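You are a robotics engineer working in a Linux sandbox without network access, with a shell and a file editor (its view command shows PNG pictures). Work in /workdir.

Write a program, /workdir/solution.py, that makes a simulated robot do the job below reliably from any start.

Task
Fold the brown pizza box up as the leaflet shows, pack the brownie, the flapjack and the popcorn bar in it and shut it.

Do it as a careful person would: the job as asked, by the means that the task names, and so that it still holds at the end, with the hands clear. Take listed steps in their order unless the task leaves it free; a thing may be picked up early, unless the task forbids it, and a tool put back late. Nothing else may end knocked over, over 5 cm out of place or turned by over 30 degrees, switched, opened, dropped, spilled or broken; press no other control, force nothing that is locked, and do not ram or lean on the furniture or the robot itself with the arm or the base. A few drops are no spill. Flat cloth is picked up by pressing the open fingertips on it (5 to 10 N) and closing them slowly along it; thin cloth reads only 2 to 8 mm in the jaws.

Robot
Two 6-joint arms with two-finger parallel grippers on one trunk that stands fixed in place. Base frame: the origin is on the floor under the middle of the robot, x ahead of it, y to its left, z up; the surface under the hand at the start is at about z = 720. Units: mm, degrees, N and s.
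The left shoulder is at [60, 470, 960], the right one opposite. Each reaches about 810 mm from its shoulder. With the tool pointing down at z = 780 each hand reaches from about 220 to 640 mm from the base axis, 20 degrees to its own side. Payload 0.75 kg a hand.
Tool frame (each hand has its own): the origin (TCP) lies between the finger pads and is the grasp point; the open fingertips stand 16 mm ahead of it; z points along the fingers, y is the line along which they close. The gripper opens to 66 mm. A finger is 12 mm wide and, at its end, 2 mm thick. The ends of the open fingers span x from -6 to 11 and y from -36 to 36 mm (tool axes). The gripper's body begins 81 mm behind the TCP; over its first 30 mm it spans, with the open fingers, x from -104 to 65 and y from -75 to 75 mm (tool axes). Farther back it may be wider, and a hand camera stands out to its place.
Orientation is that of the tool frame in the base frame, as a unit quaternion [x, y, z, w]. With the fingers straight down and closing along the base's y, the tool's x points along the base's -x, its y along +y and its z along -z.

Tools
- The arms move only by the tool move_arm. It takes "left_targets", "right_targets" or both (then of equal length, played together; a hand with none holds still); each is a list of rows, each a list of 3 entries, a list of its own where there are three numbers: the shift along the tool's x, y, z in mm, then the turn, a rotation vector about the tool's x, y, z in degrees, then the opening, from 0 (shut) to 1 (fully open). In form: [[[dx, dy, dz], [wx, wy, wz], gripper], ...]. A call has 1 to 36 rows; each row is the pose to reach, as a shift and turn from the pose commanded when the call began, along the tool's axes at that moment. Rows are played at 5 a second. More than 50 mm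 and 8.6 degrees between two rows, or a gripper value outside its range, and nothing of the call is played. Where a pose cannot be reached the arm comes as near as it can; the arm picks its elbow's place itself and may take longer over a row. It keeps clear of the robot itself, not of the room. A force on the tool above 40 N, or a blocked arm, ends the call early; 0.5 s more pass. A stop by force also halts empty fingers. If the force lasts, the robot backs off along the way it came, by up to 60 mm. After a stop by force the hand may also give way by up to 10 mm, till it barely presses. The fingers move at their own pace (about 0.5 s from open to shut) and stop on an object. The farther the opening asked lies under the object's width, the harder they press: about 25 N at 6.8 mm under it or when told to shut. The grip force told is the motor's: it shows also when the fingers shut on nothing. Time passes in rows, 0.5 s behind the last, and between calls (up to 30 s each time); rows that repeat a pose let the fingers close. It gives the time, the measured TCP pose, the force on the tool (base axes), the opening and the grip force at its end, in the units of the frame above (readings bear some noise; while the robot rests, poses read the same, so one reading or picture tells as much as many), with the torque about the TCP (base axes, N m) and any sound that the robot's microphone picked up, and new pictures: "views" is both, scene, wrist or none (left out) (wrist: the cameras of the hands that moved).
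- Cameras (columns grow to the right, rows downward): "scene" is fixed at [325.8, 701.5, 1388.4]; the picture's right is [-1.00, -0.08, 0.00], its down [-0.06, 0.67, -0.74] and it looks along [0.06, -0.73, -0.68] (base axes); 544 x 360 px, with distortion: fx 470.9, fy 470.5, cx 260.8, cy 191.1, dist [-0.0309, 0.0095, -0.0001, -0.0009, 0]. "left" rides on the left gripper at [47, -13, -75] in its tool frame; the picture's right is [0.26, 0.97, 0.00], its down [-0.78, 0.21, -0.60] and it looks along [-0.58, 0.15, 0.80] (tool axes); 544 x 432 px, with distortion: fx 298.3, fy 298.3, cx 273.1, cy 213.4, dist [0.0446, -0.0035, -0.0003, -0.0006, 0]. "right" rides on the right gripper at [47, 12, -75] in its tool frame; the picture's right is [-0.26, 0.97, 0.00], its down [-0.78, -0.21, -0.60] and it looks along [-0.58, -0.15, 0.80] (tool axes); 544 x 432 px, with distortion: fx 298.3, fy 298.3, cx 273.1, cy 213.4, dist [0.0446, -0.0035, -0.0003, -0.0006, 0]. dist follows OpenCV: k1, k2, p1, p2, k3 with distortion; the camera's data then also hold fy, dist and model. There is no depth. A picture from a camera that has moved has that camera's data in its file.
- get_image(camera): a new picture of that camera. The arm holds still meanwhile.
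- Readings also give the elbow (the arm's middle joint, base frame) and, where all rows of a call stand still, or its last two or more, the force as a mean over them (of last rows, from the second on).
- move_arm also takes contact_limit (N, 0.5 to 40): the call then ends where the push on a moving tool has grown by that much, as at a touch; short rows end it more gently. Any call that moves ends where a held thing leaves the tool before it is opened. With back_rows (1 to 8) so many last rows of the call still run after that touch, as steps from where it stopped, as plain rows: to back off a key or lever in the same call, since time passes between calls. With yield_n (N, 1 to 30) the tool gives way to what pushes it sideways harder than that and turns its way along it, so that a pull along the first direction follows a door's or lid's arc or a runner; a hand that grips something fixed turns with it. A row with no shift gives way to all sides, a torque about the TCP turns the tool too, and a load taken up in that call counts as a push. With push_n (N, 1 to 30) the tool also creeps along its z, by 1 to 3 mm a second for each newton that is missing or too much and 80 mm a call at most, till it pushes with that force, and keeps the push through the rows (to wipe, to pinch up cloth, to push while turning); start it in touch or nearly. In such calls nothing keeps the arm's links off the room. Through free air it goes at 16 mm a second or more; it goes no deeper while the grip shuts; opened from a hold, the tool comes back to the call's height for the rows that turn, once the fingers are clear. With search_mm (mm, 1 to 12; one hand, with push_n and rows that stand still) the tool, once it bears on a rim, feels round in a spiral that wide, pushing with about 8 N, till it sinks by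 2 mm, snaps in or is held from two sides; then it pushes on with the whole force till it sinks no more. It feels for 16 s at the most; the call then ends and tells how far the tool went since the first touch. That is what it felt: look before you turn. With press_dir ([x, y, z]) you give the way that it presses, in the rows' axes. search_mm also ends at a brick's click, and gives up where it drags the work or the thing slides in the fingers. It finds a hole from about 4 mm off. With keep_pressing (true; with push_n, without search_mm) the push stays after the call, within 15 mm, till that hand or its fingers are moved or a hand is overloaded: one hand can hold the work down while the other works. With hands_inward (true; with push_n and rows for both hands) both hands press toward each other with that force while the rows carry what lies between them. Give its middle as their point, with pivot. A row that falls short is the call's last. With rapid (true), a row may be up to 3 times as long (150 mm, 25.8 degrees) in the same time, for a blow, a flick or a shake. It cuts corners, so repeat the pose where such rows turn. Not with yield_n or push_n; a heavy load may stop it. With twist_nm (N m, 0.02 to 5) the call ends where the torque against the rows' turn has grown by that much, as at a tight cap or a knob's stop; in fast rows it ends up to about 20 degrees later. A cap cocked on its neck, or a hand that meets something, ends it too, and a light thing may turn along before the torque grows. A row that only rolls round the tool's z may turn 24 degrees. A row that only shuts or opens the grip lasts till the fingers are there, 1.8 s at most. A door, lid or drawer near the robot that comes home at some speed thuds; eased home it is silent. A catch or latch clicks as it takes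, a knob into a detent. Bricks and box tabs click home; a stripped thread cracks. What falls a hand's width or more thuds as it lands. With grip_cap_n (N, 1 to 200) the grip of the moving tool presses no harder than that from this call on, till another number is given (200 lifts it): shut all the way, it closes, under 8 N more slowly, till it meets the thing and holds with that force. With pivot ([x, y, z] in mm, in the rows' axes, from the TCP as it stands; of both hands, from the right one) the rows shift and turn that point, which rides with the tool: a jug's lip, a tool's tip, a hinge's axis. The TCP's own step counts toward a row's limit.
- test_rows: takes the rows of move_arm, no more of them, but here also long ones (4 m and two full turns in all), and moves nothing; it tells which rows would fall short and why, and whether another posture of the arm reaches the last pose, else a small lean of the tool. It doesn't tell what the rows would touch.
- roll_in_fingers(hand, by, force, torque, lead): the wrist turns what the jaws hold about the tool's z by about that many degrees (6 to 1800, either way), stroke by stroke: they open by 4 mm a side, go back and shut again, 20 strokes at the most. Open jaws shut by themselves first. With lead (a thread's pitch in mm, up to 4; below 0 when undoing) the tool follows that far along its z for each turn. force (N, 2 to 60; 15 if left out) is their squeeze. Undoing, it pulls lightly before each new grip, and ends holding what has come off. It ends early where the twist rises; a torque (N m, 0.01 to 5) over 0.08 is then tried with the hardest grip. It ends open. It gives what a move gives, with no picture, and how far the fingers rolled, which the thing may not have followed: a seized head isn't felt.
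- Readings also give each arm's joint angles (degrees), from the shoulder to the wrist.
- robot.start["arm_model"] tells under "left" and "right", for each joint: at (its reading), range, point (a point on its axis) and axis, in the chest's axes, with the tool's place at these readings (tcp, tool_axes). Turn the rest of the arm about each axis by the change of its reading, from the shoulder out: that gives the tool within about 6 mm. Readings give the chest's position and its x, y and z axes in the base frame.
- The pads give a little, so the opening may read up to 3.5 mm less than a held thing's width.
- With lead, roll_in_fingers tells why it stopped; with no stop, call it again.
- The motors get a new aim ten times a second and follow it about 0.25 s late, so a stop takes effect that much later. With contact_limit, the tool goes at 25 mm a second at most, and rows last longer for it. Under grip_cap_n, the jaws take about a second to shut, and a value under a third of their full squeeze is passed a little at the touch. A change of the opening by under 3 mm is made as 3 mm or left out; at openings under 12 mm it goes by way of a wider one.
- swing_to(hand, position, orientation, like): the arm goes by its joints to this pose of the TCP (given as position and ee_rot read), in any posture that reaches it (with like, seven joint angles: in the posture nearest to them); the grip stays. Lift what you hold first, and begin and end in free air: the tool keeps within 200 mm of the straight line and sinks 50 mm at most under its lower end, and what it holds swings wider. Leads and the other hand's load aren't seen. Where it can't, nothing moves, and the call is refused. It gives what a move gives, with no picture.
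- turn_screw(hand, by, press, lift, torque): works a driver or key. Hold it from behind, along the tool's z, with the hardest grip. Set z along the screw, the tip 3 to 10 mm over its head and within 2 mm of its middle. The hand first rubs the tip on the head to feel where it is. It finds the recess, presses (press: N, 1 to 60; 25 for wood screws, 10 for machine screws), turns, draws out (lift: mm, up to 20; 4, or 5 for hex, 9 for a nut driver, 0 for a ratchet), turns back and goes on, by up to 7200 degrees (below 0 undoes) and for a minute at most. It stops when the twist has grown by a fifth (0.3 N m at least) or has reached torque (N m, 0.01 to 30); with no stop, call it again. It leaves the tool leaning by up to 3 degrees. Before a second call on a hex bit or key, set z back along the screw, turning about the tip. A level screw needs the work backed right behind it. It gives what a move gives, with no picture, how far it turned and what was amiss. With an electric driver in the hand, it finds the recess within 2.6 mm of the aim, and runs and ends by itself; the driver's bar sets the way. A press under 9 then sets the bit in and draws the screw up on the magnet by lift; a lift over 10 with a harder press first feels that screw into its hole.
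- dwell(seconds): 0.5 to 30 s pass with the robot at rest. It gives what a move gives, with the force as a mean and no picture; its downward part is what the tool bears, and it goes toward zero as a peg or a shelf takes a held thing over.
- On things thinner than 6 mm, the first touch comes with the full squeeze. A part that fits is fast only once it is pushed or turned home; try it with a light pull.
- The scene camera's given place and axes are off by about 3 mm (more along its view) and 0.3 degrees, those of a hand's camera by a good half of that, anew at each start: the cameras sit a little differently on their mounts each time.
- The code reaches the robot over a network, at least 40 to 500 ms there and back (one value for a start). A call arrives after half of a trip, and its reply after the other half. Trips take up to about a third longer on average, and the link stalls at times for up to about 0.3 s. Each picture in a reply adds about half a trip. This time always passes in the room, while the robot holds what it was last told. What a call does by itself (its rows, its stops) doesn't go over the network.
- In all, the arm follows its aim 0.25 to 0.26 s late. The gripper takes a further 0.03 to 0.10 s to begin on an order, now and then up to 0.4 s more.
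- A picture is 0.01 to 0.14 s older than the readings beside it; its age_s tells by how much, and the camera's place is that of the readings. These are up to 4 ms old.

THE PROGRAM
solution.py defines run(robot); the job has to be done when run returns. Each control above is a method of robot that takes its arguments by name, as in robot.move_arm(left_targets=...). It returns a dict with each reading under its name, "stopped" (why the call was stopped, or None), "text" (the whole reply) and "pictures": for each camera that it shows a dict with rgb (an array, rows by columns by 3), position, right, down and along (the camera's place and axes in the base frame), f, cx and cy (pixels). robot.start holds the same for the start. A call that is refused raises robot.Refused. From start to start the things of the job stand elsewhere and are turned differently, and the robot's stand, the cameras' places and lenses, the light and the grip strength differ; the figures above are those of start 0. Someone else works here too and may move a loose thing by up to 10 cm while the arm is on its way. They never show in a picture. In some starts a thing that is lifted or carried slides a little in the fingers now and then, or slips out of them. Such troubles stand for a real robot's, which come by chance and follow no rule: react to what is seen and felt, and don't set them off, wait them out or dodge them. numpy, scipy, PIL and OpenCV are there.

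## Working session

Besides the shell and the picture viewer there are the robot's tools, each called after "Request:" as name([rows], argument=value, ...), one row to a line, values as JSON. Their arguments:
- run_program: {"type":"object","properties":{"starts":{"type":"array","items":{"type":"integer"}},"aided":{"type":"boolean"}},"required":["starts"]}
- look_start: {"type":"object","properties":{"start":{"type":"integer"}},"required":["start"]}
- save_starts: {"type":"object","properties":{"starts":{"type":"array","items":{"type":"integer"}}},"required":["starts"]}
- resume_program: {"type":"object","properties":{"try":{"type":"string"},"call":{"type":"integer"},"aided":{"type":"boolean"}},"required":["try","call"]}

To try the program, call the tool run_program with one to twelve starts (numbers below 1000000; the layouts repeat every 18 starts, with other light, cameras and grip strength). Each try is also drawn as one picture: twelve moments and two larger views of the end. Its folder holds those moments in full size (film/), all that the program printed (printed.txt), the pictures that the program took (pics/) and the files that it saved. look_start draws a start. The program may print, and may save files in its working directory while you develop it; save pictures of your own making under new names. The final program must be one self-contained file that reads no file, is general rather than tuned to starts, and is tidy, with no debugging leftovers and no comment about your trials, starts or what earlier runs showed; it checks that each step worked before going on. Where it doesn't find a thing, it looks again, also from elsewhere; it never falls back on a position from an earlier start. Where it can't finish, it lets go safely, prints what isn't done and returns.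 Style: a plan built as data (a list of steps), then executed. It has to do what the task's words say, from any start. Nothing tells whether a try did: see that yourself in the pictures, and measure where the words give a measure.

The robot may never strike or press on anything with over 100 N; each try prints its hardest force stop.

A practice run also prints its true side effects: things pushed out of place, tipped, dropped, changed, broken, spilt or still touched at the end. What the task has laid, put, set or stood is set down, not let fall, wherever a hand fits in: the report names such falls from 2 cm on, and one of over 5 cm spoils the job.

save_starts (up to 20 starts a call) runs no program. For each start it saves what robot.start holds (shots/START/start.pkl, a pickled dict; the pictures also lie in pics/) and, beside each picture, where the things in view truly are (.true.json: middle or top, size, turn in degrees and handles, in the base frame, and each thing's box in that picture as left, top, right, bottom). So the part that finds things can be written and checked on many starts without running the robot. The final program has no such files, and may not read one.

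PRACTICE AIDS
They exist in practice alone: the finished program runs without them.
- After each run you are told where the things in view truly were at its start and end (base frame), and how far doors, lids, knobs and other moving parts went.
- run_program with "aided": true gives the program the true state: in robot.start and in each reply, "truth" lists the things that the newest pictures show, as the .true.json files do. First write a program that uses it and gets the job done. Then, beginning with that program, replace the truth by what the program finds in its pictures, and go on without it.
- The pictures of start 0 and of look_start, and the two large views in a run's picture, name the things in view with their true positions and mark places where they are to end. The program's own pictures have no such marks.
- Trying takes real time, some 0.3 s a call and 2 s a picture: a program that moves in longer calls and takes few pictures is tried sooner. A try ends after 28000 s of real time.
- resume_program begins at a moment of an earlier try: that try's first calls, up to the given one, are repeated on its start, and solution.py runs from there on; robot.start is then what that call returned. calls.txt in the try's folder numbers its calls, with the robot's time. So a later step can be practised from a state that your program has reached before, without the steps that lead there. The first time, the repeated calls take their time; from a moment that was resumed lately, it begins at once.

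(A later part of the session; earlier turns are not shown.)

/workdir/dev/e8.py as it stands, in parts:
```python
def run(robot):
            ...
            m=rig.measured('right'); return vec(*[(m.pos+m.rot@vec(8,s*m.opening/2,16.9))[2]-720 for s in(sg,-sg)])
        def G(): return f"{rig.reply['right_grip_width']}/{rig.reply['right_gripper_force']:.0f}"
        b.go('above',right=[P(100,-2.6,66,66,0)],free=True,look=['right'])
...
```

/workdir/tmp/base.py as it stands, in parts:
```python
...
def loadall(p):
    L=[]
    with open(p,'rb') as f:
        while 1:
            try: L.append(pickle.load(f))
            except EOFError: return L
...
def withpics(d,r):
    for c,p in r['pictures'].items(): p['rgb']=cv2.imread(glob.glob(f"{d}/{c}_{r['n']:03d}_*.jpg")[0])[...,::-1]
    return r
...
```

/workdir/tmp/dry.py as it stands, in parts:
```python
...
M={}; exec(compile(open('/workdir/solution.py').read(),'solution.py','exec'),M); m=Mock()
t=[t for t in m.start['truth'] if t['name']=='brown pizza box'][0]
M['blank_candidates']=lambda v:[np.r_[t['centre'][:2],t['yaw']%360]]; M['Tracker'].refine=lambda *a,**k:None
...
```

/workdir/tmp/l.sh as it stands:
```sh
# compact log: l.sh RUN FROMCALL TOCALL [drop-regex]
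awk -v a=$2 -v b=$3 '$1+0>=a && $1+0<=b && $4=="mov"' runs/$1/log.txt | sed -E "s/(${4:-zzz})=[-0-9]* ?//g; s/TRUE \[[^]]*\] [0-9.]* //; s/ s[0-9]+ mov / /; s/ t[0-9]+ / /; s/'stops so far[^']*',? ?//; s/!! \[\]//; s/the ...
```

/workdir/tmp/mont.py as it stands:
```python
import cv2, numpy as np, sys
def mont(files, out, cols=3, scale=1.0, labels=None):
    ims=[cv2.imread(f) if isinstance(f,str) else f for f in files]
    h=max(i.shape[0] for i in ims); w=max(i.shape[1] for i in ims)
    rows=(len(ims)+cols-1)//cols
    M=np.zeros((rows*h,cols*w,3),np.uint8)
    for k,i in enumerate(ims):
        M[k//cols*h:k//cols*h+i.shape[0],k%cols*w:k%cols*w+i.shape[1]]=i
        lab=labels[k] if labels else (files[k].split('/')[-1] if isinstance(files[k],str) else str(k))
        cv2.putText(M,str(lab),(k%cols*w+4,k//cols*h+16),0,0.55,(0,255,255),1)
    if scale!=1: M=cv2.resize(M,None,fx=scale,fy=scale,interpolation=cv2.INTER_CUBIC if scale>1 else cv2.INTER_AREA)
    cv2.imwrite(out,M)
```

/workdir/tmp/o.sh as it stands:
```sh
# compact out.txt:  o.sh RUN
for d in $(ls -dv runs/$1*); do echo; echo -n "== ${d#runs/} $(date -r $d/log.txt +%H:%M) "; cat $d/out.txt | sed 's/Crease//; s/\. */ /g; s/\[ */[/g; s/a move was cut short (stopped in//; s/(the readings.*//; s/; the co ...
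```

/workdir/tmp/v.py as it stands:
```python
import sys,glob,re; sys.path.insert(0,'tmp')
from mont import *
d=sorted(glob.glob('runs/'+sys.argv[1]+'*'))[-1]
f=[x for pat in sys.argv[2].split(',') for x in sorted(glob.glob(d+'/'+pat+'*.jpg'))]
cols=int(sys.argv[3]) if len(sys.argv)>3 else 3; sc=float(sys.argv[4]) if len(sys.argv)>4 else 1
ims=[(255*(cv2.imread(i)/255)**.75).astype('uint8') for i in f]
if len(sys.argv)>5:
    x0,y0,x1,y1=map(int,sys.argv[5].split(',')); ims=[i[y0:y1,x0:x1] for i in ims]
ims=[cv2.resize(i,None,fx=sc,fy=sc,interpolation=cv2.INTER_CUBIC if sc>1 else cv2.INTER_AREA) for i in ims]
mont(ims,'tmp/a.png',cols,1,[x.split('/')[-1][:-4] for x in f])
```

```bash
cd /workdir; bash tmp/o.sh 032; bash tmp/l.sh 032_start33 105 240 'NS|FS|FFE|NFE|NBE|FBE|front|top|inner'
```

```text
== 032_start33 23:20  #9 flap=88 #10 Carry [371 -51 182 ] FS=92|Prise FS=92|Prise lid=15/-2|Lid back=30 lid=4 #11 Pack [3 48 ] #12 Pack [-7 2 ] #13 Pack [-1 -43 ] #14 Shut back=89 lid=83/87 flap=88|LOST@18/36|Shut lid=82/90|END t1353 cpu44|
105 l8: e[-0.9 1.4 2.1] F[4 -4 4] g65.9/0.2 
106 l3: e[-1 -0.9 -0.8] F[4 -5 4] g65.9/0.1 flap=88 lid=2 NW=93 FW=93 
107 r7: e[0.2 -2.5 -0.2] F[-2 0 3] g0.0/25.9 
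108 r36: e[-4.5 2.1 11.3] F[5 6 2] g0.0/25.4 
109 r2: e[-5.1 1.6 11.3] F[6 4 2] g0.0/25.4 
110 r9: e[-0.1 0.8 3 ] F[5 5 2] g0.0/26.0 
111 r3: e[-0.2 -0.2 1.6] F[4 5 4] g0.0/26.0 
112 r2: e[-0.1 -0.8 0.3] F[4 6 4] g0.0/25.7 
113 l4: e[0.8 -0.5 -1.5] F[-4 5 -6] g65.9/0.2 
114 l3: e[-2.4 -0.6 0.2] F[5 -5 3] g65.9/0.0 lid=74 flap=88 NW=93 FW=93 back=90 
115 l3: e[-2.4 -1.3 0.5] F[5 -7 4] g65.9/0.3 lid=74 flap=96 NW=93 FW=93 back=90 
116 l1: e[-2.6 -2.3 0.1] F[4 -8 3] g65.9/0.5 lid=74 flap=104 NW=93 FW=93 back=90 
117 r2: e[-0 -0.9 -0.2] F[6 6 4] g0.0/25.8 
118 r2: e[0 -1.4 0.4] F[5 4 5] g0.0/25.9 
119 r2: e[0.1 -0.2 1.4] F[3 6 5] g0.0/25.8 
120 l3: e[-0.3 0.2 0.8] F[-4 6 -5] g65.9/0.1 lid=84 flap=93 NW=93 FW=93 back=88 
121 r3: e[1.5 -0.8 -3.7] F[-1 -0 4] g0.0/26.0 lid=90 flap=90 NW=93 back=89 FW=93 
122 r3: e[2.6 -0.3 -3 ] F[2 4 9] g0.0/26.0 lid=92 flap=90 back=90 NW=93 FW=93 
123 r3: e[2.4 -0.2 -1.2] F[6 7 13] g0.0/25.7 lid=92 flap=90 back=91 NW=93 FW=93 
124 r3: e[2.4 -0.4 -1.3] F[6 7 13] g0.0/26.1 lid=92 flap=90 back=91 NW=93 FW=93 
125 r3: e[2.1 -1.1 -1.1] F[4 5 6] g0.0/26.0 lid=92 flap=90 back=91 NW=93 FW=93 
126 r3: e[2.1 -2.1 -1.9] F[-3 -2 -5] g0.0/25.8 lid=90 flap=89 NW=93 back=87 FW=93 
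127 r3: e[3.1 -1.8 -2.9] F[-3 -1 -5] g0.0/25.6 lid=87 flap=90 NW=93 FW=93 back=87 
128 r3: e[3.1 -1.8 -2.6] F[-2 -3 -4] g0.0/25.8 lid=87 flap=90 NW=93 FW=93 back=87 
129 r10: e[2.7 0.2 -4.8] F[0 -1 -5] g65.9/0.1 
130 l4: e[-0.9 -0.3 0.3] F[0 -0 -5] g65.9/0.0 
136 l3: e[-1.5 -0.9 0.8] F[4 -6 2] g65.9/0.1 
137 r5: e[-0.3 0.3 -0.7] F[-0 -1 2] g65.9/0.1 
140 l8: e[2.9 1.6 0.4] F[5 -4 4] g65.9/0.1 
141 l3: e[-1.6 -0.5 -0.2] F[4 -6 4] g65.9/0.1 flap=90 lid=87 NW=93 FW=93 back=87 
142 r7: e[-0.6 1.6 0 ] F[-2 -1 2] g0.0/24.6 
143 r3: e[2.7 -1.6 -1.6] F[-2 -1 -5] g0.0/24.1 
144 r2: e[2.2 -3.5 -0.3] F[-7 -5 -5] g0.0/24.4 
145 l4: e[1.1 0.3 -1.5] F[-4 5 -6] g65.9/0.1 
146 l3: e[-3.5 -0.6 0.9] F[3 -6 3] g65.9/0.1 lid=87 flap=90 NW=93 FW=93 back=87 
147 l3: e[-3.6 -0.4 0.5] F[4 -6 3] g65.9/0.1 lid=87 flap=90 NW=93 FW=93 back=87 
148 l1: e[-3.7 -1.4 0.3] F[4 -7 4] g65.9/0.3 flap=90 lid=87 NW=93 FW=93 back=87 
149 r2: e[1.6 -0.5 -0.2] F[7 3 2] g0.0/24.1 
150 r2: e[-0.4 -1.4 1.1] F[7 4 3] g0.0/24.2 
151 r2: e[-1.4 -0.8 0.6] F[7 5 3] g0.0/23.5 
152 l3: e[-0.6 -0.3 -1 ] F[-4 6 -5] g65.9/0.1 lid=87 flap=91 FW=93 NW=93 back=87 
153 r3: e[-3.1 -0.2 1 ] F[-1 -0 4] g0.0/24.2 lid=88 flap=90 FW=93 back=87 NW=93 
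154 r3: e[-1.3 1.3 -3 ] F[2 1 6] g0.0/24.8 lid=94 flap=88 back=88 FW=93 NW=93 
155 r3: e[-1.4 -0.2 -1.2] F[0 1 9] g0.0/24.4 lid=92 flap=90 back=90 FW=93 NW=93 
156 r3: e[-1.3 -0.2 -1.3] F[0 1 8] g0.0/24.6 lid=92 flap=90 back=90 FW=93 NW=93 
157 r8: e[-2.2 3.4 -1.2] F[6 7 3] g0.0/24.8 lid=92 flap=89 NW=93 FW=93 back=90 
158 r12: e[-2.8 1.9 -1.8] F[-3 -2 13] g0.0/24.3 lid=92 flap=88 NW=93 FW=93 back=90 
159 r12: e[-2.6 1.9 -1.9] F[-3 -1 12] g0.0/25.1 lid=92 flap=88 NW=93 FW=93 back=90 
160 r3: e[-2.6 1.6 -1.6] F[0 1 4] g0.0/24.1 lid=92 flap=89 NW=93 FW=93 back=90 
161 r3: e[-3.9 0.3 1.8] F[-5 -4 -5] g0.0/24.4 lid=90 flap=89 FW=93 NW=93 back=87 
162 r3: e[-3.3 0.8 1.2] F[-4 -4 -6] g0.0/24.2 lid=90 flap=89 FW=93 NW=93 back=87 
163 r3: e[-2.9 1 -0.1] F[-4 -3 -6] g0.0/24.0 lid=90 flap=89 NW=93 FW=93 back=87 
164 r1: e[-1.9 1.6 -1.6] F[-0 0 -5] g0.0/24.9 lid=90 flap=89 NW=93 FW=93 back=87 
165 r12: e[-4.6 4.1 -0.9] F[-0 -0 -5] g65.9/0.0 
166 l4: e[-2.1 -0.1 -0.1] F[0 1 -5] g65.9/0.0 
170 l1: e[-3.9 0.5 3 ] F[-5 5 -4] g65.9/0.0 r1: e[-5.4 2.6 4.1] F[-1 -2 -3] T-0.10 g65.9/0.1 
171 r34: e[-3.8 3.1 -7.9] F[-7 1 2] g65.9/0.0 
172 l32: e[-4.2 -2.6 -0.6] F[4 -8 -2] g65.9/0.1 
```

```bash
cd /workdir; awk '$1+0>=114 || /EST/' runs/032_start33/log.txt | tail -75 | sed -E 's/(NS|FS|FFE|NFE|NBE|FBE|front|top|inner|NW|FW)=[-0-9]* ?//g; s/[lr][0-9]+: e.*g[0-9.]+\/[0-9.]+//; s/t[0-9]+ s14//' | grep -E "TRUE|EST|!!" | cut -c1-150 | awk '{k=$0; sub(/^[0-9]+ +(mov|get) +/,"",k); if(k!=p) print; p=k}'; python3 tmp/v.py 032 'scene_12[08],scene_133,right_131,left_132,scene_177' 3 1
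```

```text
      9 EST [369.5 -49.6 184.4] back=30 lid=4 flap=87 sup 0.87/45 0.1s
      10 EST [370.1 -50.9 184.3] back=31 lid=4 flap=88 sup 0.89/34 1.1s
      11 EST [369.9 -50.2 184.2] back=30 lid=4 flap=87 sup 0.82/58 0.1s
      12 EST [369.9 -50.1 184.4] back=30 lid=4 flap=88 sup 0.85/39 1.1s
      13 EST [370.1 -49.8 184.3] back=30 lid=4 flap=88 sup 0.84/60 0.1s
      14 EST [370.  -50.5 184.3] back=30 lid=4 flap=88 sup 0.74/51 0.9s
      15 EST [368.9 -51.5 184.4] back=31 lid=4 flap=89 sup 0.75/80 0.2s
114  mov   TRUE [367.0, -52.0, 721.0] 184.0 t0 lid=74 flap=88 back=90 
115  mov   TRUE [367.0, -52.0, 721.0] 184.0 t0 lid=74 flap=96 back=90 
116  mov   TRUE [367.0, -52.0, 721.0] 184.0 t0 lid=74 flap=104 back=90 
120  mov   TRUE [367.0, -52.0, 721.0] 184.0 t0 lid=84 flap=93 back=88 
121  mov   TRUE [367.0, -52.0, 721.0] 184.0 t0 lid=90 flap=90 back=89 
122  mov   TRUE [367.0, -53.0, 721.0] 184.0 t0 lid=92 flap=90 back=90 
123  mov   TRUE [367.0, -52.0, 721.0] 184.0 t0 lid=92 flap=90 back=91 
125  mov   TRUE [368.0, -52.0, 721.0] 184.0 t0 lid=92 flap=90 back=91 
126  mov   TRUE [368.0, -52.0, 721.0] 184.0 t0 lid=90 flap=89 back=87 
127  mov   TRUE [368.0, -52.0, 721.0] 184.0 t0 lid=87 flap=90 back=87 
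131  get  TRUE [368.0, -52.0, 721.0] 184.0 t0 flap=90 lid=87 back=87 
      16 EST [370.6 -51.7 184.2] back=89 lid=83 flap=88 sup 0.83/83 4.4s
      17 EST [371.4 -51.5 184.3] back=89 lid=83 flap=88 sup 0.76/65 0.2s
168  get  TRUE [368.0, 0.0, 721.0] 184.0 t0 flap=89 lid=90 back=87 
      18 EST [371.4 -51.5 184.3] back=89 lid=83 flap=88 sup 0.13/84 8.9s
174  get  TRUE [368.0, 0.0, 721.0] 184.0 t0 lid=90 flap=89 back=87 
      19 EST [371.2  -3.  183.9] back=95 lid=82 flap=93 sup 0.89/142 5.6s
177  get  TRUE [368.0, 0.0, 721.0] 184.0 t0 lid=90 flap=89 back=87 
```

View /workdir/tmp/a.png

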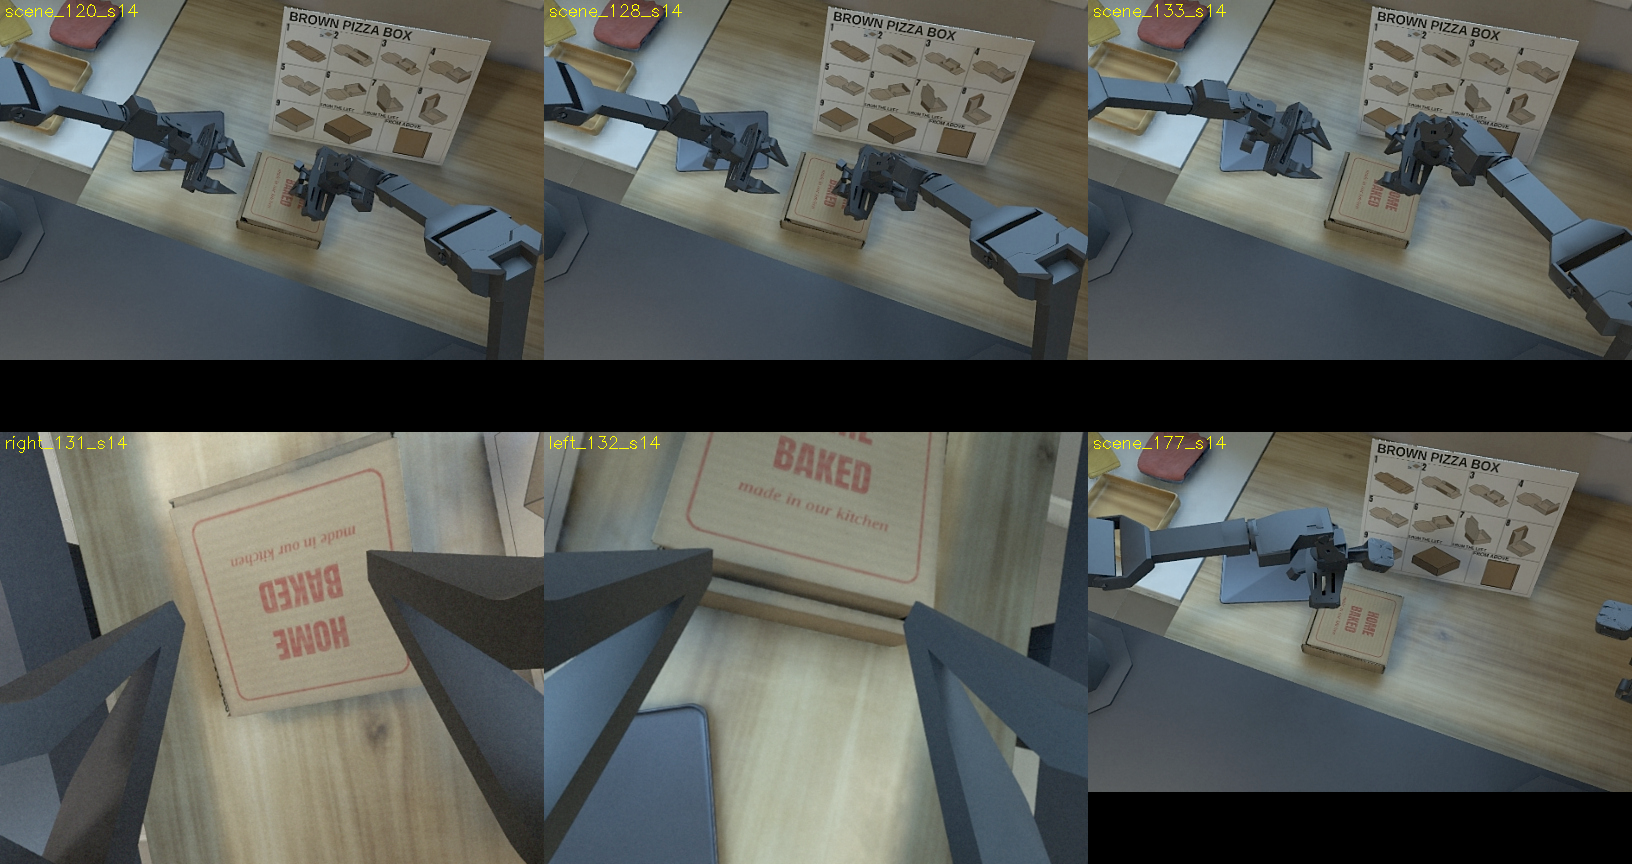

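```bash
cd /workdir; grep -E "^15[5-8] " runs/032_start33/log.txt | grep -o -E "^[0-9]+|TRUE \[[^]]*\]" | paste - -; for s in 30 34; do echo == $s; grep -n -E "STEP 6|STEP 7" runs/028_start$s/log.txt; awk '/STEP 6/,/STEP 7/' runs/028_start$s/log.txt | tail -42 | grep -E "TRUE|EST|==|!!| l[0-9]+:| r[0-9]+:" | sed -E 's/(FFE|NFE|NW|FW)=[-0-9]* ?//g; s/t[0-9]+ s6//; s/\. / /g; s/ +/ /g; s/ T-?[0-9.]+//' | cut -c1-150 | tail -34; done
```

```text
155	156
157	158
== 30
254:== STEP 6 t534
394:== STEP 7 t862
277 mov l15: e[-2.1 -1.4 -0.8] F[-8 8 -3.] g65.5/0.0 
278 get TRUE [369.0, -56.0, 722.0] 181.0 t0 inner=-1 top=15 NS=92 FS=92 NBE=92 FBE=91 
279 mov l6: e[ 0.3 -1.5 -1 ] F[ 7 -6 2.] g65.5/0.1 
280 get TRUE [369.0, -56.0, 722.0] 181.0 t0 inner=-1 top=15 FS=92 NS=92 FBE=91 NBE=92 
281 get TRUE [369.0, -56.0, 722.0] 181.0 t0 inner=-1 top=15 FS=92 NS=92 FBE=91 NBE=92 
 48 EST [370.6 -57.6 180.5] top=11 NS=92 NBE=94 FS=92 FBE=89 sup 0.89/151 2.2s
== 270 Crease top=11/15
282 mov r33: e[ 4.5 -2.8 -4 ] F[5 4 2.] g66.0/0.0 
283 mov l36: e[-1.8 3.1 2 ] F[-7 6 -4.] g65.5/0.1 
284 mov l5: e[-2.4 3 1.7] F[-6 6 -4.] g65.5/0.1 
285 get TRUE [369.0, -56.0, 722.0] 181.0 t0 inner=-1 top=15 NBE=92 FBE=91 NS=92 FS=92 
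286 get TRUE [369.0, -56.0, 722.0] 181.0 t0 inner=-1 top=15 NBE=92 FBE=91 NS=92 FS=92 
 49 EST [371.6 -58.3 180.5] top=11 NS=92 NBE=92 FS=92 FBE=89 sup 0.83/80 0.2s
287 mov r6: e[ 0.2 -2.9 -1.6] F[4 3 4.] g0.0/21.6 
288 mov z[3.8 3.8] r7: e[-2.1 -1.7 3.2] F[ 3 3 20.] g0.0/21.5 
289 mov z[0.8 0.8] l8: e[-2.3 0.2 -0.8] F[ 5 -4 6.] g0.0/22.2 
290 mov l34: e[ 1.9 -0.2 -0 ] F[ 6 -8 5.] g53.0/0.5 
291 mov l4: e[ 1.6 -0.6 -0.3] F[ 5 -8 6.] g52.8/0.3 
292 mov l6: e[2.4 0.9 1.9] F[ 4 -8 5.] g47.0/0.7 
293 mov l8: e[2.4 1.7 3 ] F[ 6 -11 7.] g34.1/2.1 
294 mov l5: e[ 2.2 -0.3 -0.5] F[ 7 -11 6.] g27.6/1.7 
295 mov l11: e[ 2.2 -0.3 -0.7] F[ 5 -10 6.] g27.6/1.5 
296 mov l10: e[2.2 0.5 5.2] F[-6 7 3.] g8.9/28.4 
297 mov l12: e[ 1.6 -0.7 5.4] F[ 6 -9 20.] g9.1/29.4 !! ['heard: click, click']
298 mov l11: e[ 4.6 0.1 -3.6] F[-7 12 -4.] g0.0/23.8 
299 mov l13: e[ 4.6 0.3 -1.1] F[-1 1 24.] g0.0/24.0 
300 mov l13: e[ 4.7 -0.9 -4.3] F[ 1 -1 -5.] g65.5/0.0 
301 mov r9: e[ 0.3 2 -1.9] F[-2 -2 -4.] g66.0/0.0 
302 get TRUE [375.0, 2.0, 721.0] 177.0 t0 FBE=72 NBE=73 top=88 inner=91 front=89 NS=89 FS=89 
303 get TRUE [375.0, 2.0, 721.0] 177.0 t0 FBE=72 NBE=73 top=88 inner=91 front=89 NS=89 FS=89 
304 get TRUE [375.0, 2.0, 721.0] 177.0 t0 FBE=72 NBE=73 top=88 inner=91 front=89 NS=89 FS=89 
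 50 EST [377.2 -22.1 176.9] front=86 top=88 inner=89 NS=86 NBE=94 FS=92 FBE=95 sup 0.57/99 3.0s
== 281 Lock front=86/89 top=88 inner=89 NS=86/89 NBE=94/73 FS=92/89 /90 FBE=95/72
== STEP 7 t862
== 34
251:== STEP 6 t510
327:== STEP 7 t675
== 211 Crease top=15
224 mov r30: e[ 1.8 -1.1 -5.2] F[10 2 2.] g65.9/0.1 
225 mov l16: e[-2.4 0.7 2.1] F[-3 6 -5.] g65.9/0.1 
226 get TRUE [415.0, -19.0, 722.0] 205.0 t0 inner=-1 top=13 NBE=92 FBE=88 NS=90 FS=85 
227 get TRUE [415.0, -19.0, 722.0] 205.0 t0 inner=-1 top=13 NBE=92 FBE=88 NS=90 FS=85 
 39 EST [411.4 -17.8 205.2] top=13 NS=89 NBE=92 FS=86 FBE=87 sup 0.93/80 0.2s
228 mov r6: e[ 0.8 -0.9 -2.2] F[11 2 4.] g0.0/23.2 
229 mov z[3.3 3.3] r7: e[-0.8 -3 2.7] F[ 9 2 20.] g0.0/23.1 
230 mov z[1.4 1.4] l8: e[-2.1 0 0.2] F[ 2 -4 6.] g0.0/21.0 
231 mov l33: e[ 1.3 -1.6 -2.5] F[ 3 -11 6.] g48.5/2.3 
232 mov l4: e[ 1.4 0.7 -1.1] F[ 2 -7 5.] g51.4/0.3 
233 mov l6: e[1.2 0.9 4.3] F[ 3 -15 13.] g44.4/3.2 
234 mov l8: e[0.9 1.3 0.5] F[ 3 -12 6.] g31.8/1.6 
235 mov l5: e[ 1.9 -0.1 -2.6] F[ 2 -11 5.] g28.9/1.2 
236 mov l11: e[ 1.8 0.1 -2.5] F[ 3 -11 5.] g28.9/1.2 
237 mov l10: e[1.4 1.8 2.3] F[-3 10 0.] g8.9/29.9 
238 mov l12: e[ 1.4 -0.9 2.5] F[ 1 -8 18.] g9.2/29.9 !! ['heard: click, click']
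239 mov l11: e[ 3.1 -1.5 -6.3] F[-4 14 -3.] g0.0/22.8 
240 mov l13: e[ 2.4 -0 -0.8] F[ 2 -5 24.] g0.0/22.7 
241 mov l14: e[ 1.6 -2.5 -6 ] F[ 0 0 -5.] g65.5/0.1 
242 mov r9: e[ 1.6 -0.6 -3.3] F[ 0 -0 -5.] g65.9/0.1 
243 get TRUE [354.0, 31.0, 721.0] 218.0 t0 FBE=74 NBE=73 FS=89 top=90 inner=89 front=89 NS=89 
244 get TRUE [354.0, 31.0, 721.0] 218.0 t0 FBE=74 NBE=73 FS=89 top=90 inner=89 front=89 NS=89 
245 get TRUE [354.0, 31.0, 721.0] 218.0 t0 FBE=74 NBE=73 FS=89 top=90 inner=89 front=89 NS=89 
 40 EST [411.4 -17.8 205.2] top=13 NS=89 NBE=92 FS=86 FBE=87 sup 0.11/113 2.4s
== LOST@40/36
246 mov l3: e[ 0.3 -0.2 -1.2] F[-1 1 -5.] g65.5/0.0 r3: e[ 0.6 0.1 -1.4] F[ 0 0 -5.] T-0.10 g65.9/0.0 
247 mov l18: e[ 0.1 -2 -0.8] F[-3 9 -1.] g65.5/0.1 
248 get TRUE [354.0, 31.0, 721.0] 218.0 t0 FBE=74 NBE=73 top=90 FS=89 NS=89 inner=89 
249 get TRUE [354.0, 31.0, 721.0] 218.0 t0 FBE=74 NBE=73 top=90 FS=89 NS=89 inner=89 
250 get TRUE [354.0, 31.0, 721.0] 218.0 t0 FBE=74 NBE=73 top=90 FS=89 NS=89 inner=89 
 41 EST [350 31.5 218.8] front=89 top=89 inner=89 NS=89 NBE=74 FS=90 FBE=86 sup 0.87/191 8.3s
== 223 Lock front=89 top=89 inner=89 NBE=74 FS=90 /90 FBE=86/74
== STEP 7 t675
```

```bash
cd /workdir; cat > tmp/jump.py <<'E'
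import sys,re,glob,numpy as np
for d in sorted(glob.glob('runs/'+sys.argv[1]+'*')):
    last=None; o=[]; pend=None
    for l in open(d+'/log.txt'):
        m=re.search(r'^(\d+) t\d+ (\S+) .*TRUE \[([-\d.]+), ([-\d.]+), [\d.]+\] ([\d.]+)',l)
        if m:
            p=np.array(list(map(float,m.groups()[2:])))
            if last is not None and np.linalg.norm((p-last)[:2])>float(sys.argv[2]): pend=f'{m[2]}@{m[1]}{(p-last).astype(int).tolist()}'
            last=p
        m=re.match(r'== \d+ (\S+)',l)
        if m and pend:
            if m[1] not in('Carry','Drag'): o.append(pend+m[1])
            pend=None
    print(d[9:],*o)
E
python3 tmp/jump.py 028 25; python3 tmp/jump.py 027 25; tail -5 runs/028_start30/printed.txt; ls runs/028_start30 | grep -v jpg; sed -n '299,303p' runs/028_start30/calls.txt | cut -c1-200
```

```text
start18 s14@614[7, 33, -1]! s14@675[0, 41, 0]! s14@685[-91, -119, 141]Lid s14@694[-45, 22, 26]!
start21 s7@279[-34, -1, -1]Crease s14@543[8, 36, -1]!
start22 s7@557[-31, 10, -2]Crease s9@656[7, 25, 1]Crease
start23 s11@580[-8, -28, -5]! s14@683[4, 33, 0]! s14@733[-3, 26, -5]!
start25 s14@494[11, 31, 1]!
start26 s7@459[-25, 5, 0]Crease s7@470[-33, 2, 0]Crease
start28 s14@479[2, 35, 1]!
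start29 s7@288[-32, 7, 0]Crease s9@400[5, 33, 0]Crease s14@542[5, 34, 2]! s14@590[0, -50, 7]Lid
start30 s6@302[6, 58, -4]Lock
start33 s9@342[-3, 34, 0]Crease s14@482[3, 31, -1]!
start34 s6@243[-61, 50, 13]Lock
start35 s14@666[10, 34, 0]!
start0
start1 s9@419[5, 26, 1]Crease s9@430[12, 33, 0]Crease s9@448[5, 32, 1]Crease
start13 s6@406[7, -66, -14]Lock s9@575[2, 32, 1]Crease
start14 s6@224[32, -59, -12]Lock
start15 s7@250[-26, -4, -1]Crease
start16
start17
start2 s9@399[4, 37, 2]Crease s9@410[5, 26, 1]Crease s9@428[1, 29, 0]Crease
start5
start6 s7@317[-26, 8, -1]Crease
start7
start9 s6@307[-3, -48, 6]Lock s9@446[2, 31, 0]Crease
FAILED 10
calls.txt
film
film.png
log.pkl
log.txt
looks.pkl
out.txt
pics
printed.txt
solution.py
states.pkl
299 855.8 s move_arm
300 859.1 s move_arm
301 861.8 s move_arm
302 861.9 s get_image
303 862.1 s get_image
```

```bash
cd /workdir; for s in 22 26; do awk '/STEP 11/,/END/' runs/028_start$s/log.txt | grep -E "bar|==" | cut -c1-140 | head -14; done
```

```text
== STEP 11 t1788
bar 719 30 True [484.1 245.4 161.4] [-2.   4.2  2.3] 0.79
== bar 732 30 False [ 389.6 -100.9    9.5] [0. 0. 0.] 0.12
== bar 734 170 False [ 389.6 -100.9    9.5] [0. 0. 0.] 0.25
== bar 736 170 False [ 389.6 -100.9    9.5] [0. 0. 0.] 0.18
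== bar 738 170 False [ 389.6 -100.9    9.5] [0. 0. 0.] 0.29
== bar 740 170 False [ 389.6 -100.9    9.5] [0. 0. 0.] 0.18
== 717 ! the brownie is not to be found
== bar 748 30 False [ 389.6 -100.9    9.5] [0. 0. 0.] 0.19
== bar 750 170 False [ 389.6 -100.9    9.5] [0. 0. 0.] 0.26
== bar 752 170 False [ 389.6 -100.9    9.5] [0. 0. 0.] 0.18
== bar 754 170 False [ 389.6 -100.9    9.5] [0. 0. 0.] 0.29
== bar 756 170 False [ 389.6 -100.9    9.5] [0. 0. 0.] 0.19
== FAILED 11 the brownie is not to be found
== STEP 11 t1898
bar 730 30 True [ 300.8  288.8 -132.1] [ 1.8 -2.8  1.8] 0.99
== bar 744 30 False [385.6 -92.   10.5] [0. 0. 0.] 0.26
== bar 746 170 False [385.6 -92.   10.5] [0. 0. 0.] 0.44
== bar 748 170 False [385.6 -92.   10.5] [0. 0. 0.] 0.45
== bar 750 170 False [385.6 -92.   10.5] [0. 0. 0.] 0.43
== bar 752 170 False [385.6 -92.   10.5] [0. 0. 0.] 0.53
== 728 ! the brownie is not to be found
== bar 760 30 False [385.6 -92.   10.5] [0. 0. 0.] 0.47
== bar 762 170 False [385.6 -92.   10.5] [0. 0. 0.] 0.39
== bar 764 170 False [385.6 -92.   10.5] [0. 0. 0.] 0.51
== bar 766 170 False [385.6 -92.   10.5] [0. 0. 0.] 0.42
== bar 768 170 False [385.6 -92.   10.5] [0. 0. 0.] 0.47
== FAILED 11 the brownie is not to be found
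```

```bash
cd /workdir; f(){ awk -v a=$2 -v b=$3 '$1+0>=a && $1+0<=b && $2 ~ /^t/' runs/$1/log.txt | sed -E 's/(FFE|NFE|NW|FW)=[-0-9]* ?//g; s/t[0-9]+ s6//; s/\. / /g; s/ +/ /g' | cut -c1-140; }; f 027_start9 301 307; f 027_start13 400 406; f 027_start14 218 224; python3 - <<'E'
exec(open('tmp/base.py').read())
import numpy as np,glob
np.set_printoptions(precision=1,suppress=True,linewidth=200)
for d in sorted(glob.glob('runs/028*')):
    L=loadall(d+'/log.pkl'); i=[k for k,l in enumerate(L) if 'click' in l.get('text','')][0]
    print(d[9:],[ (l['n'],np.array(l['left_wrist_force']).round().tolist(),np.array(l['right_wrist_force']).round().tolist(),(np.array(l['right_position'])-L[i]['right_position']).round(1).tolist()) for l in L[i+2:i+4]], (np.array(L[i+4]['right_position'])-L[i]['right_position']).round())
E
```

```text
301 mov l10: e[-1 -0.1 1 ] F[-5 8 3.] T-0.74 g9.6/16.1 
302 mov l12: e[-0.8 -2.9 1 ] F[ 7 -11 17.] T0.59 g9.6/21.4 !! ['heard: click, click']
303 mov l11: e[-1.1 -1.8 -4.8] F[-8 13 -5.] T-0.07 g0.0/17.0 
304 mov l13: e[-2.3 -1 -3.5] F[ 3 -4 20.] T0.10 g0.0/16.7 
305 mov l13: e[-1.4 -0.2 -6.1] F[ 0 0 -4.] T0.08 g66.0/0.0 
306 mov r9: e[ 3.1 -2.7 -0.5] F[ 0 -0 -5.] T-0.09 g65.5/0.0 
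307 get TRUE [359.0, -120.0, 722.0] 190.0 t0 top=91 FS=89 NS=89 front=89 inner=88 FBE=94 NBE=94 
400 mov l10: e[-0.2 2.2 1.7] F[-11 11 -6.] T-0.51 g9.0/25.3 
401 mov l12: e[-7.2 -9.8 2.1] F[ 8 -11 8.] T0.54 g9.3/26.2 !! ['heard: click, click']
402 mov l11: e[-1.3 5.1 8.1] F[-11 12 -3.] T-0.13 g0.0/24.2 
403 mov l13: e[1.4 0.5 0.6] F[-2 2 14.] T-0.02 g0.0/24.3 
404 mov l13: e[-0.3 2.9 7.8] F[-1 0 -5.] T0.02 g65.9/0.1 
405 mov r9: e[ 1.4 -4 13.2] F[ 1 -0 -4.] T-0.12 g65.9/0.0 
406 get TRUE [343.0, -175.0, 721.0] 150.0 t0 NS=88 top=79 inner=100 front=90 NBE=90 FS=88 FBE=94 
218 mov l10: e[-0 -0.1 1.6] F[-2 9 2.] T-0.49 g8.8/23.8 
219 mov l12: e[-0.2 -1.9 2.3] F[ 2 -8 19.] T0.56 g9.4/25.1 !! ['heard: click, click']
220 mov l11: e[ 1.9 -1.7 -5.4] F[-2 12 -3.] T0.01 g0.0/25.1 
221 mov l13: e[ 0.6 0.3 -1.9] F[-0 2 21.] T-0.01 g0.0/25.0 
222 mov l14: e[ 0.8 -2.4 -5.7] F[ 0 -1 -4.] T0.09 g65.6/0.1 
223 mov r9: e[ 2.2 -1.7 -1 ] F[ 1 -0 -5.] T-0.11 g65.5/0.0 
224 get TRUE [349.0, -125.0, 721.0] 188.0 t0 top=90 NS=89 inner=89 front=89 FS=89 NBE=93 FBE=95 
start18 [(330, [-2.0, 1.0, 14.0], [0.0, 0.0, 1.0], [0.2, -0.3, -0.2]), (331, [-0.0, -0.0, -5.0], [-1.0, 1.0, 1.0], [0.2, -0.4, -0.3])] [  0.   4. 109.]
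start21 [(243, [0.0, -3.0, 14.0], [0.0, 0.0, -0.0], [0.2, -0.2, -0.1]), (244, [-0.0, -0.0, -5.0], [-1.0, 0.0, 0.0], [0.3, -0.3, -0.1])] [ -2.   5. 108.]
start22 [(331, [1.0, -5.0, 14.0], [1.0, 0.0, -0.0], [0.1, -0.1, -0.2]), (332, [-1.0, -1.0, -5.0], [-0.0, 1.0, 0.0], [0.1, -0.2, -0.2])] [ -2.   5. 107.]
start23 [(321, [0.0, -3.0, 15.0], [0.0, 0.0, -0.0], [0.1, -0.3, -0.1]), (322, [1.0, -1.0, -4.0], [-2.0, 0.0, -0.0], [0.2, -0.4, -0.1])] [ -4.   4. 104.]
start25 [(243, [-3.0, 3.0, 14.0], [0.0, 1.0, -1.0], [-0.2, -0.4, -0.2]), (244, [-1.0, -0.0, -5.0], [0.0, 0.0, -0.0], [-0.3, -0.5, -0.3])] [  1.   0. 107.]
start26 [(375, [0.0, -2.0, 14.0], [-1.0, -0.0, 0.0], [0.5, -0.3, 0.3]), (376, [-0.0, -0.0, -5.0], [-0.0, -0.0, 2.0], [0.5, -0.4, 0.2])] [ -1.   7. 108.]
start28 [(216, [-1.0, 1.0, 14.0], [-2.0, -0.0, -1.0], [0.4, -0.4, -0.1]), (217, [5.0, -7.0, -4.0], [-1.0, -1.0, 0.0], [0.5, -0.5, -0.2])] [  3.   4. 107.]
start29 [(241, [-1.0, -0.0, 14.0], [-0.0, 1.0, 1.0], [0.1, -0.1, 0.0]), (242, [2.0, -4.0, -4.0], [-0.0, -1.0, 0.0], [0.2, -0.1, -0.1])] [ -1.   5. 108.]
start30 [(299, [1.0, -1.0, 24.0], [-4.0, -2.0, 19.0], [0.1, 0.1, 0.1]), (300, [-1.0, 1.0, -5.0], [-4.0, -3.0, 20.0], [0.0, 0.2, 0.1])] [-2. -4. 86.]
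start33 [(198, [2.0, -2.0, 14.0], [-1.0, -0.0, 0.0], [0.7, -0.1, -0.1]), (199, [2.0, -1.0, -5.0], [-2.0, -1.0, 1.0], [0.9, -0.2, -0.1])] [  1.   2. 105.]
start34 [(240, [-4.0, 4.0, 24.0], [-2.0, -1.0, 18.0], [0.1, 0.2, 0.1]), (241, [-0.0, -0.0, -5.0], [-2.0, -1.0, 18.0], [0.0, 0.2, 0.1])] [-2. -5. 84.]
start35 [(302, [0.0, -0.0, 13.0], [1.0, 1.0, -0.0], [0.2, -0.3, -0.1]), (303, [-1.0, -0.0, -4.0], [-0.0, 1.0, -1.0], [0.3, -0.4, -0.1])] [ -1.   3. 105.]
```

```bash
cd /workdir; f(){ awk -v a=$2 -v b=$3 '$1+0>=a && $1+0<=b && $2 ~ /^t/' runs/$1/log.txt | sed -E 's/(FFE|NFE|NW|FW)=[-0-9]* ?//g; s/t[0-9]+ //; s/\. / /g; s/ +/ /g' | cut -c1-140; }; f 028_start33 184 202; f 028_start18 317 333; python3 tmp/v.py 028_start30 'left_302,right_303,scene_304,left_286,right_285' 3 .8; cp tmp/a.png tmp/b.png
```

```text
184 s6 get TRUE [322.0, -54.0, 722.0] 194.0 t0 inner=2 FBE=93 top=10 NBE=92 FS=86 NS=92 
185 s6 mov r6: e[ 1.4 0.5 -1.6] F[5 2 4.] T0.09 g0.0/25.9 
186 s6 mov z[3.9 3.9] r7: e[-1 -2.4 3.3] F[ 6 4 25.] T0.24 g0.0/26.0 
187 s6 mov z[1.6 1.6] l8: e[-1.6 1.9 0.4] F[ 2 -3 4.] T0.00 g0.0/24.3 
188 s6 mov l33: e[ 1.9 -1.9 -2.8] F[ 3 -7 4.] T0.06 g50.2/0.0 
189 s6 mov l4: e[ 1.8 -0.3 -1.1] F[ 2 -9 7.] T0.20 g53.2/0.2 
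190 s6 mov l6: e[1.2 0.2 1.5] F[ 3 -12 11.] T0.26 g44.0/2.2 
191 s6 mov l8: e[1.3 0.4 0.7] F[ 1 -4 0.] T0.18 g33.2/2.6 !! ['stopped in row 8 (left hand): the held thing left the tool; the commanded pos
192 s6 mov l5: e[-0.4 1.4 4 ] F[-4 9 2.] T-0.09 g28.9/2.9 !! ['stopped in row 4 (left hand): the held thing left the tool; the commanded pos
193 s6 mov l1: e[-0.7 1.6 4.7] F[ 3 -10 1.] T0.20 g28.9/3.2 
194 s6 mov l11: e[-1.3 2.9 4 ] F[ 1 -6 5.] T0.16 g28.9/2.7 
195 s6 mov l10: e[ 1.5 5.5 10 ] F[-3 12 -4.] T-0.41 g9.2/25.0 
196 s6 mov l12: e[ 1.1 -1.2 10.5] F[ 3 -11 16.] T0.42 g9.2/25.5 !! ['heard: click, click']
197 s6 mov l11: e[3.7 2 6.2] F[-3 11 -4.] T-0.08 g0.0/26.0 
198 s6 mov l13: e[ 3.4 -1.1 -0.7] F[-1 3 14.] T-0.11 g0.0/25.5 
199 s6 mov l14: e[2 0.1 7.1] F[-2 1 -5.] T0.12 g65.9/0.0 
200 s6 mov r9: e[-2.4 -6.9 20.1] F[ 1 -0 -5.] T-0.10 g65.9/0.1 
201 s6 get TRUE [324.0, -48.0, 722.0] 194.0 t0 top=84 FBE=93 NBE=91 inner=95 front=89 NS=92 FS=89 
202 s6 get TRUE [324.0, -48.0, 722.0] 194.0 t0 top=84 FBE=93 NBE=91 inner=95 front=89 NS=92 FS=89 
317 s6 mov z[3.4 3.4] r7: e[-1.6 -2.5 2.9] F[ 4 5 23.] T0.34 g0.0/20.8 
318 s6 mov z[1.3 1.3] l8: e[-0.5 -1.6 -0.2] F[ 4 -4 5.] T-0.02 g0.0/20.8 
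319 s6 mov l34: e[ 1.9 -2.4 -1.7] F[ 6 -9 5.] T0.01 g48.6/1.6 
320 s6 mov l4: e[ 1.7 -0.8 -0.1] F[ 4 -6 6.] T0.10 g51.7/0.6 
321 s6 mov l6: e[1.6 0.6 1.3] F[ 5 -9 8.] T0.08 g44.7/3.2 
322 s6 mov l8: e[ 1.5 -0.2 0.8] F[ 5 -10 6.] T0.19 g31.2/2.4 
323 s6 mov l5: e[ 2.1 -1.1 -1.7] F[ 1 -3 1.] T0.21 g28.8/1.3 !! ['stopped in row 5 (left hand): the held thing left the tool; the commanded 
324 s6 mov l11: e[ 2 -0.3 0 ] F[ 1 -3 0.] T0.13 g29.5/2.6 
325 s6 mov l10: e[1.9 3.4 6.9] F[-4 8 -5.] T-0.04 g11.4/25.9 
326 s6 mov l12: e[-2.4 -6 6.8] F[ 6 -11 12.] T0.41 g9.2/25.8 
327 s6 mov l8: e[1.2 4.3 6.9] F[-7 11 -5.] T-0.09 g14.3/0.0 
328 s6 mov l16: e[-1 -5.2 5.5] F[ 6 -9 19.] T0.41 g9.5/26.0 !! ['heard: click, click']
329 s6 mov l13: e[2.8 2.4 6.9] F[-8 12 -4.] T-0.13 g0.0/18.5 
330 s6 mov l13: e[ 5 -1 -2.2] F[ 2 -2 14.] T0.16 g0.0/17.4 
331 s6 mov l13: e[2.5 2.8 6.4] F[ 0 0 -5.] T0.03 g66.0/0.1 
332 s6 mov r9: e[-1.9 -7.5 22.4] F[-0 -0 -5.] T-0.08 g65.8/0.1 
333 s6 get TRUE [369.0, -56.0, 721.0] 182.0 t0 top=87 NBE=92 inner=92 FBE=93 front=89 NS=89 FS=92 
```

View /workdir/tmp/b.png

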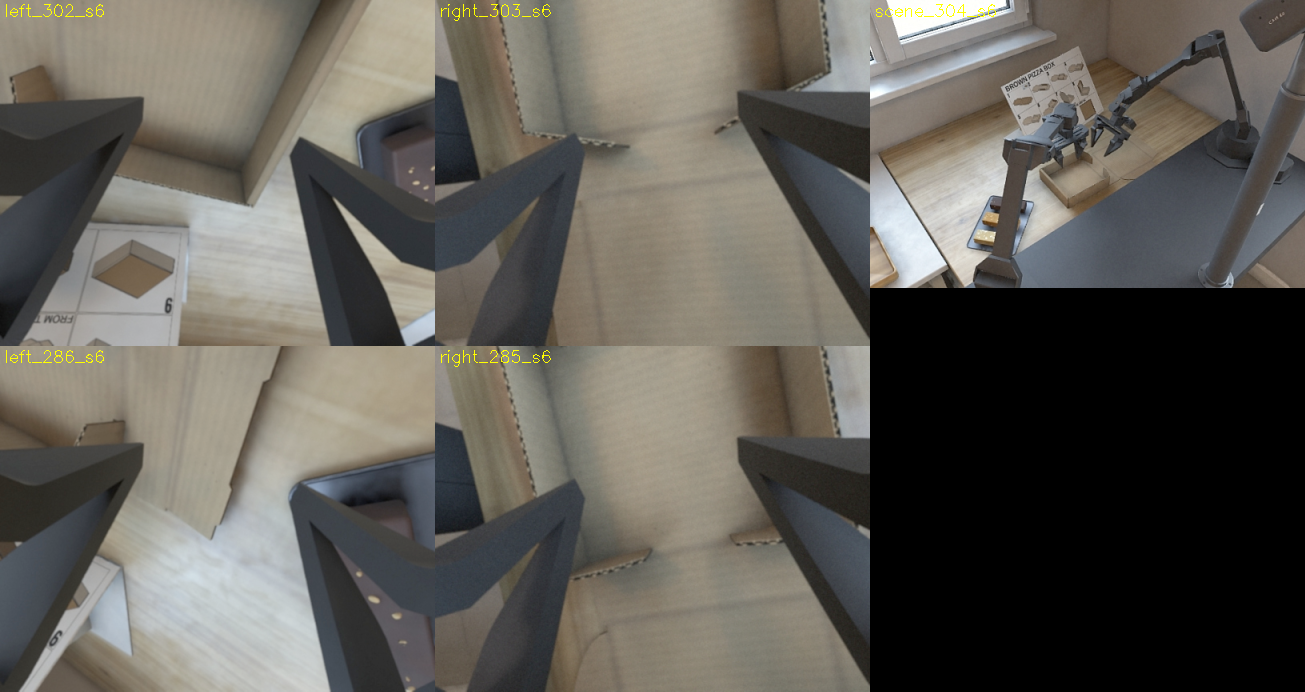

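```bash
cd /workdir; python3 - <<'E'
exec(open('tmp/base.py').read())
import numpy as np,glob,re,collections
np.set_printoptions(precision=0,suppress=True,linewidth=200)
C=collections.Counter(); ex={}
for d in sorted(glob.glob('runs/02[678]*')):
    L=loadall(d+'/log.pkl'); I=[k for k,l in enumerate(L) if 'click' in l.get('text','')]
    for l in L:
        if l.get('stopped'): k=(l['tag'],re.sub(r'[\d.]+','',l['stopped'])[:75]); C[k]+=d[5:8]=='028'; ex[k[1]]=l['stopped']
    if not I or d[5:8]=='028' and d[-2:] not in('30','34'): continue
    i=I[0]; T=lambda l:[t['centre'][:2]+[t['yaw']] for t in l.get('truth') or [] if t['name']=='brown pizza box' and l.get('pictures')]
    a=[T(l) for l in L[:i] if T(l)][-1][0]; j=[k for k in range(i,len(L)) if 'right' in L[k]['want']][0]; b=[T(l) for l in L[j:] if T(l)][0][0]
    print(d[5:],'pinF',round(L[j-1]['right_wrist_force'][2]),'jump',(np.array(b)-a+180)%360-180,'g',L[j-1]['right_grip_width'])
for k,v in C.items():
    if v: print(v,k)
print([v for k,v in ex.items() if 'left the' in k][0])
E
```

```text
026_start3 pinF 21 jump [ 38. -44. -31.] g 0.0
026_start8 pinF 2 jump [1. 0. 0.] g 0.0
027_start1 pinF 0 jump [ 4. -2.  0.] g 0.0
027_start13 pinF 2 jump [  7. -66. -14.] g 0.0
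027_start14 pinF 22 jump [ 32. -59. -12.] g 0.0
027_start15 pinF 0 jump [-1.  5.  0.] g 0.0
027_start16 pinF 0 jump [3. 2. 0.] g 0.0
027_start2 pinF 0 jump [ 3. -1.  0.] g 0.0
027_start6 pinF 1 jump [2. 2. 0.] g 0.0
027_start9 pinF 17 jump [ -3. -48.   6.] g 0.0
028_start30 pinF 20 jump [ 6. 58. -4.] g 0.0
028_start34 pinF 18 jump [-61.  50.  13.] g 0.0
2 ('s7', 'stopped in row  (right hand): the force on the tool passed its limit at  N ')
18 ('s6', 'stopped in row  (left hand): the held thing left the tool; the commanded po')
10 ('s14', 'stopped in row  (right hand): the force on the tool passed its limit at  N ')
1 ('s14', 'stopped in row  (right hand): the arm was blocked (hand on the other arm); ')
1 ('s1', 'stopped in row  (right hand): the force on the tool passed its limit at  N ')
stopped in row 4 (left hand): the held thing left the tool; the commanded pose is now the measured one
```

```bash
cd /workdir; python3 - <<'E'
exec(open('tmp/base.py').read())
import numpy as np,glob,re,collections
np.set_printoptions(precision=1,suppress=True,linewidth=200)
L=loadall('runs/030_start33/log.pkl')
for l in L[124:137]:
    if 'left_position' in l: print(l['n'],l['time'],l['left_position'],l['right_position'],{h:(w[0][0],np.degrees(w[3]),w[2]) for h,w in l['want'].items()})
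for n in('33','18','30'):
  L=loadall(f'runs/028_start{n}/log.pkl'); seen=set(); print(n)
  for l in L:
    for h,w in l['want'].items():
        if (h,l['tag']) not in seen and l['tag'] in('s2','s6','s7','s10','s14'): seen.add((h,l['tag'])); print('  ',l['tag'],h,np.degrees(w[3]))
E
```

```text
124 1260.0 [350.1, 69.5, 795.4] [366.7, -67.5, 936.7] {'right': (array([368.4, -64.5, 934.1]), array([-0.6,  0.2, -0.4,  2.3,  1.9, -2.1]), array([ 1., -1., -1., -1.,  1.,  1.]))}
125 1261.5 [353.0, 70.3, 870.1] [367.1, -67.6, 938.1] {'left': (array([358.3,  68.2, 876.5]), array([-0.2, -0.2,  0.6, -1.3, -0.1,  1.1]), array([ 1., -1., -1.,  1.,  1., -1.]))}
129 1274.6 [354.6, 69.9, 873.4] [367.7, -66.7, 941.6] {}
131 1287.6 [356.7, 69.4, 875.5] [367.3, -66.5, 943.1] {'left': (array([356.9,  67.2, 874.8]), array([ 0.1, -0.3,  0.5, -1. ,  0.2,  0.9]), array([ 1., -1., -1.,  1.,  1., -1.]))}
132 1288.8 [356.7, 69.3, 875.6] [367.4, -66.4, 943.3] {'left': (array([356.9,  67.2, 874.8]), array([ 0.1, -0.3,  0.5, -1. ,  0.2,  0.9]), array([ 1., -1., -1.,  1.,  1., -1.]))}
133 1289.9 [356.5, 70.5, 870.0] [367.5, -66.4, 943.5] {}
134 1291.2 [356.4, 70.7, 869.6] [364.7, -66.2, 942.6] {'right': (array([367.3, -64.4, 927. ]), array([-0.4, -1. ,  0.1,  1.5,  0.9, -1.2]), array([ 1. , -1. , -1. , -1. ,  0.9,  0.9]))}
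135 1292.5 [356.0, 70.2, 869.2] [364.8, -66.1, 942.7] {'right': (array([367.3, -64.4, 927. ]), array([-0.4, -1. ,  0.1,  1.5,  0.9, -1.2]), array([ 1. , -1. , -1. , -1. ,  0.9,  0.9]))}
136 1293.6 [355.9, 70.2, 869.1] [367.0, -68.2, 921.3] {}
33
   s2 left [-0.1  0.9  0.4  0.2 -0.  -0.2]
   s2 right [ 0.   0.9  0.7 -0.1 -0.1 -0.1]
   s6 left [-0.   1.4  0.3  0.2  0.1  0. ]
   s6 right [ 0.   0.9  0.6  0.4 -0.2 -0.5]
   s7 right [ 0.1 -0.6 -0.1  0.9  1.2 -0.6]
   s10 left [ 0.1  0.   0.7  0.3 -0.3 -0. ]
   s10 right [-0.6 -1.3  0.1  1.4 -0.1 -1.6]
   s14 left [-0.1 -0.   0.5  0.1 -0.2  0.4]
   s14 right [-1.  -0.8 -0.2  1.9  1.1 -1.8]
18
   s2 left [-0.   1.1  1.  -0.1 -0.3  0. ]
   s2 right [-0.2  1.5  0.2 -0.3  0.2  0.2]
   s6 right [-0.1  1.   0.3 -0.5 -0.   0.6]
   s6 left [-0.   1.5  0.4 -0.   0.1  0.1]
   s7 right [ 0.4 -0.9  0.1  0.6  0.4 -0.2]
   s10 left [ 0.2 -0.5  0.2 -0.7  0.1  0.7]
   s10 right [-0.  -0.8 -0.   1.4 -0.2 -0.7]
   s14 left [ 0.   0.1  0.4 -0.3 -0.   0.5]
   s14 right [-0.4 -1.   0.5  1.6 -0.  -1.2]
30
   s2 right [-0.   1.3  0.2  0.   0.3 -0.1]
   s2 left [-0.3  0.6  0.4  0.3  0.3 -0.3]
   s6 right [-0.2  1.   0.4 -0.1 -0.1  0. ]
   s6 left [ 0.1  1.2  0.6  0.  -0.1  0.2]
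   s7 right [-0.   1.3  0.2  0.1  0.3 -0.4]
   s7 left [ 0.1  1.5  0.2 -0.   0.5  0.2]
   s10 left [-0.2  0.6  0.5 -0.1  0.1 -0.1]
   s10 right [ 0.   1.   0.7  0.1 -0.5  0.2]
```

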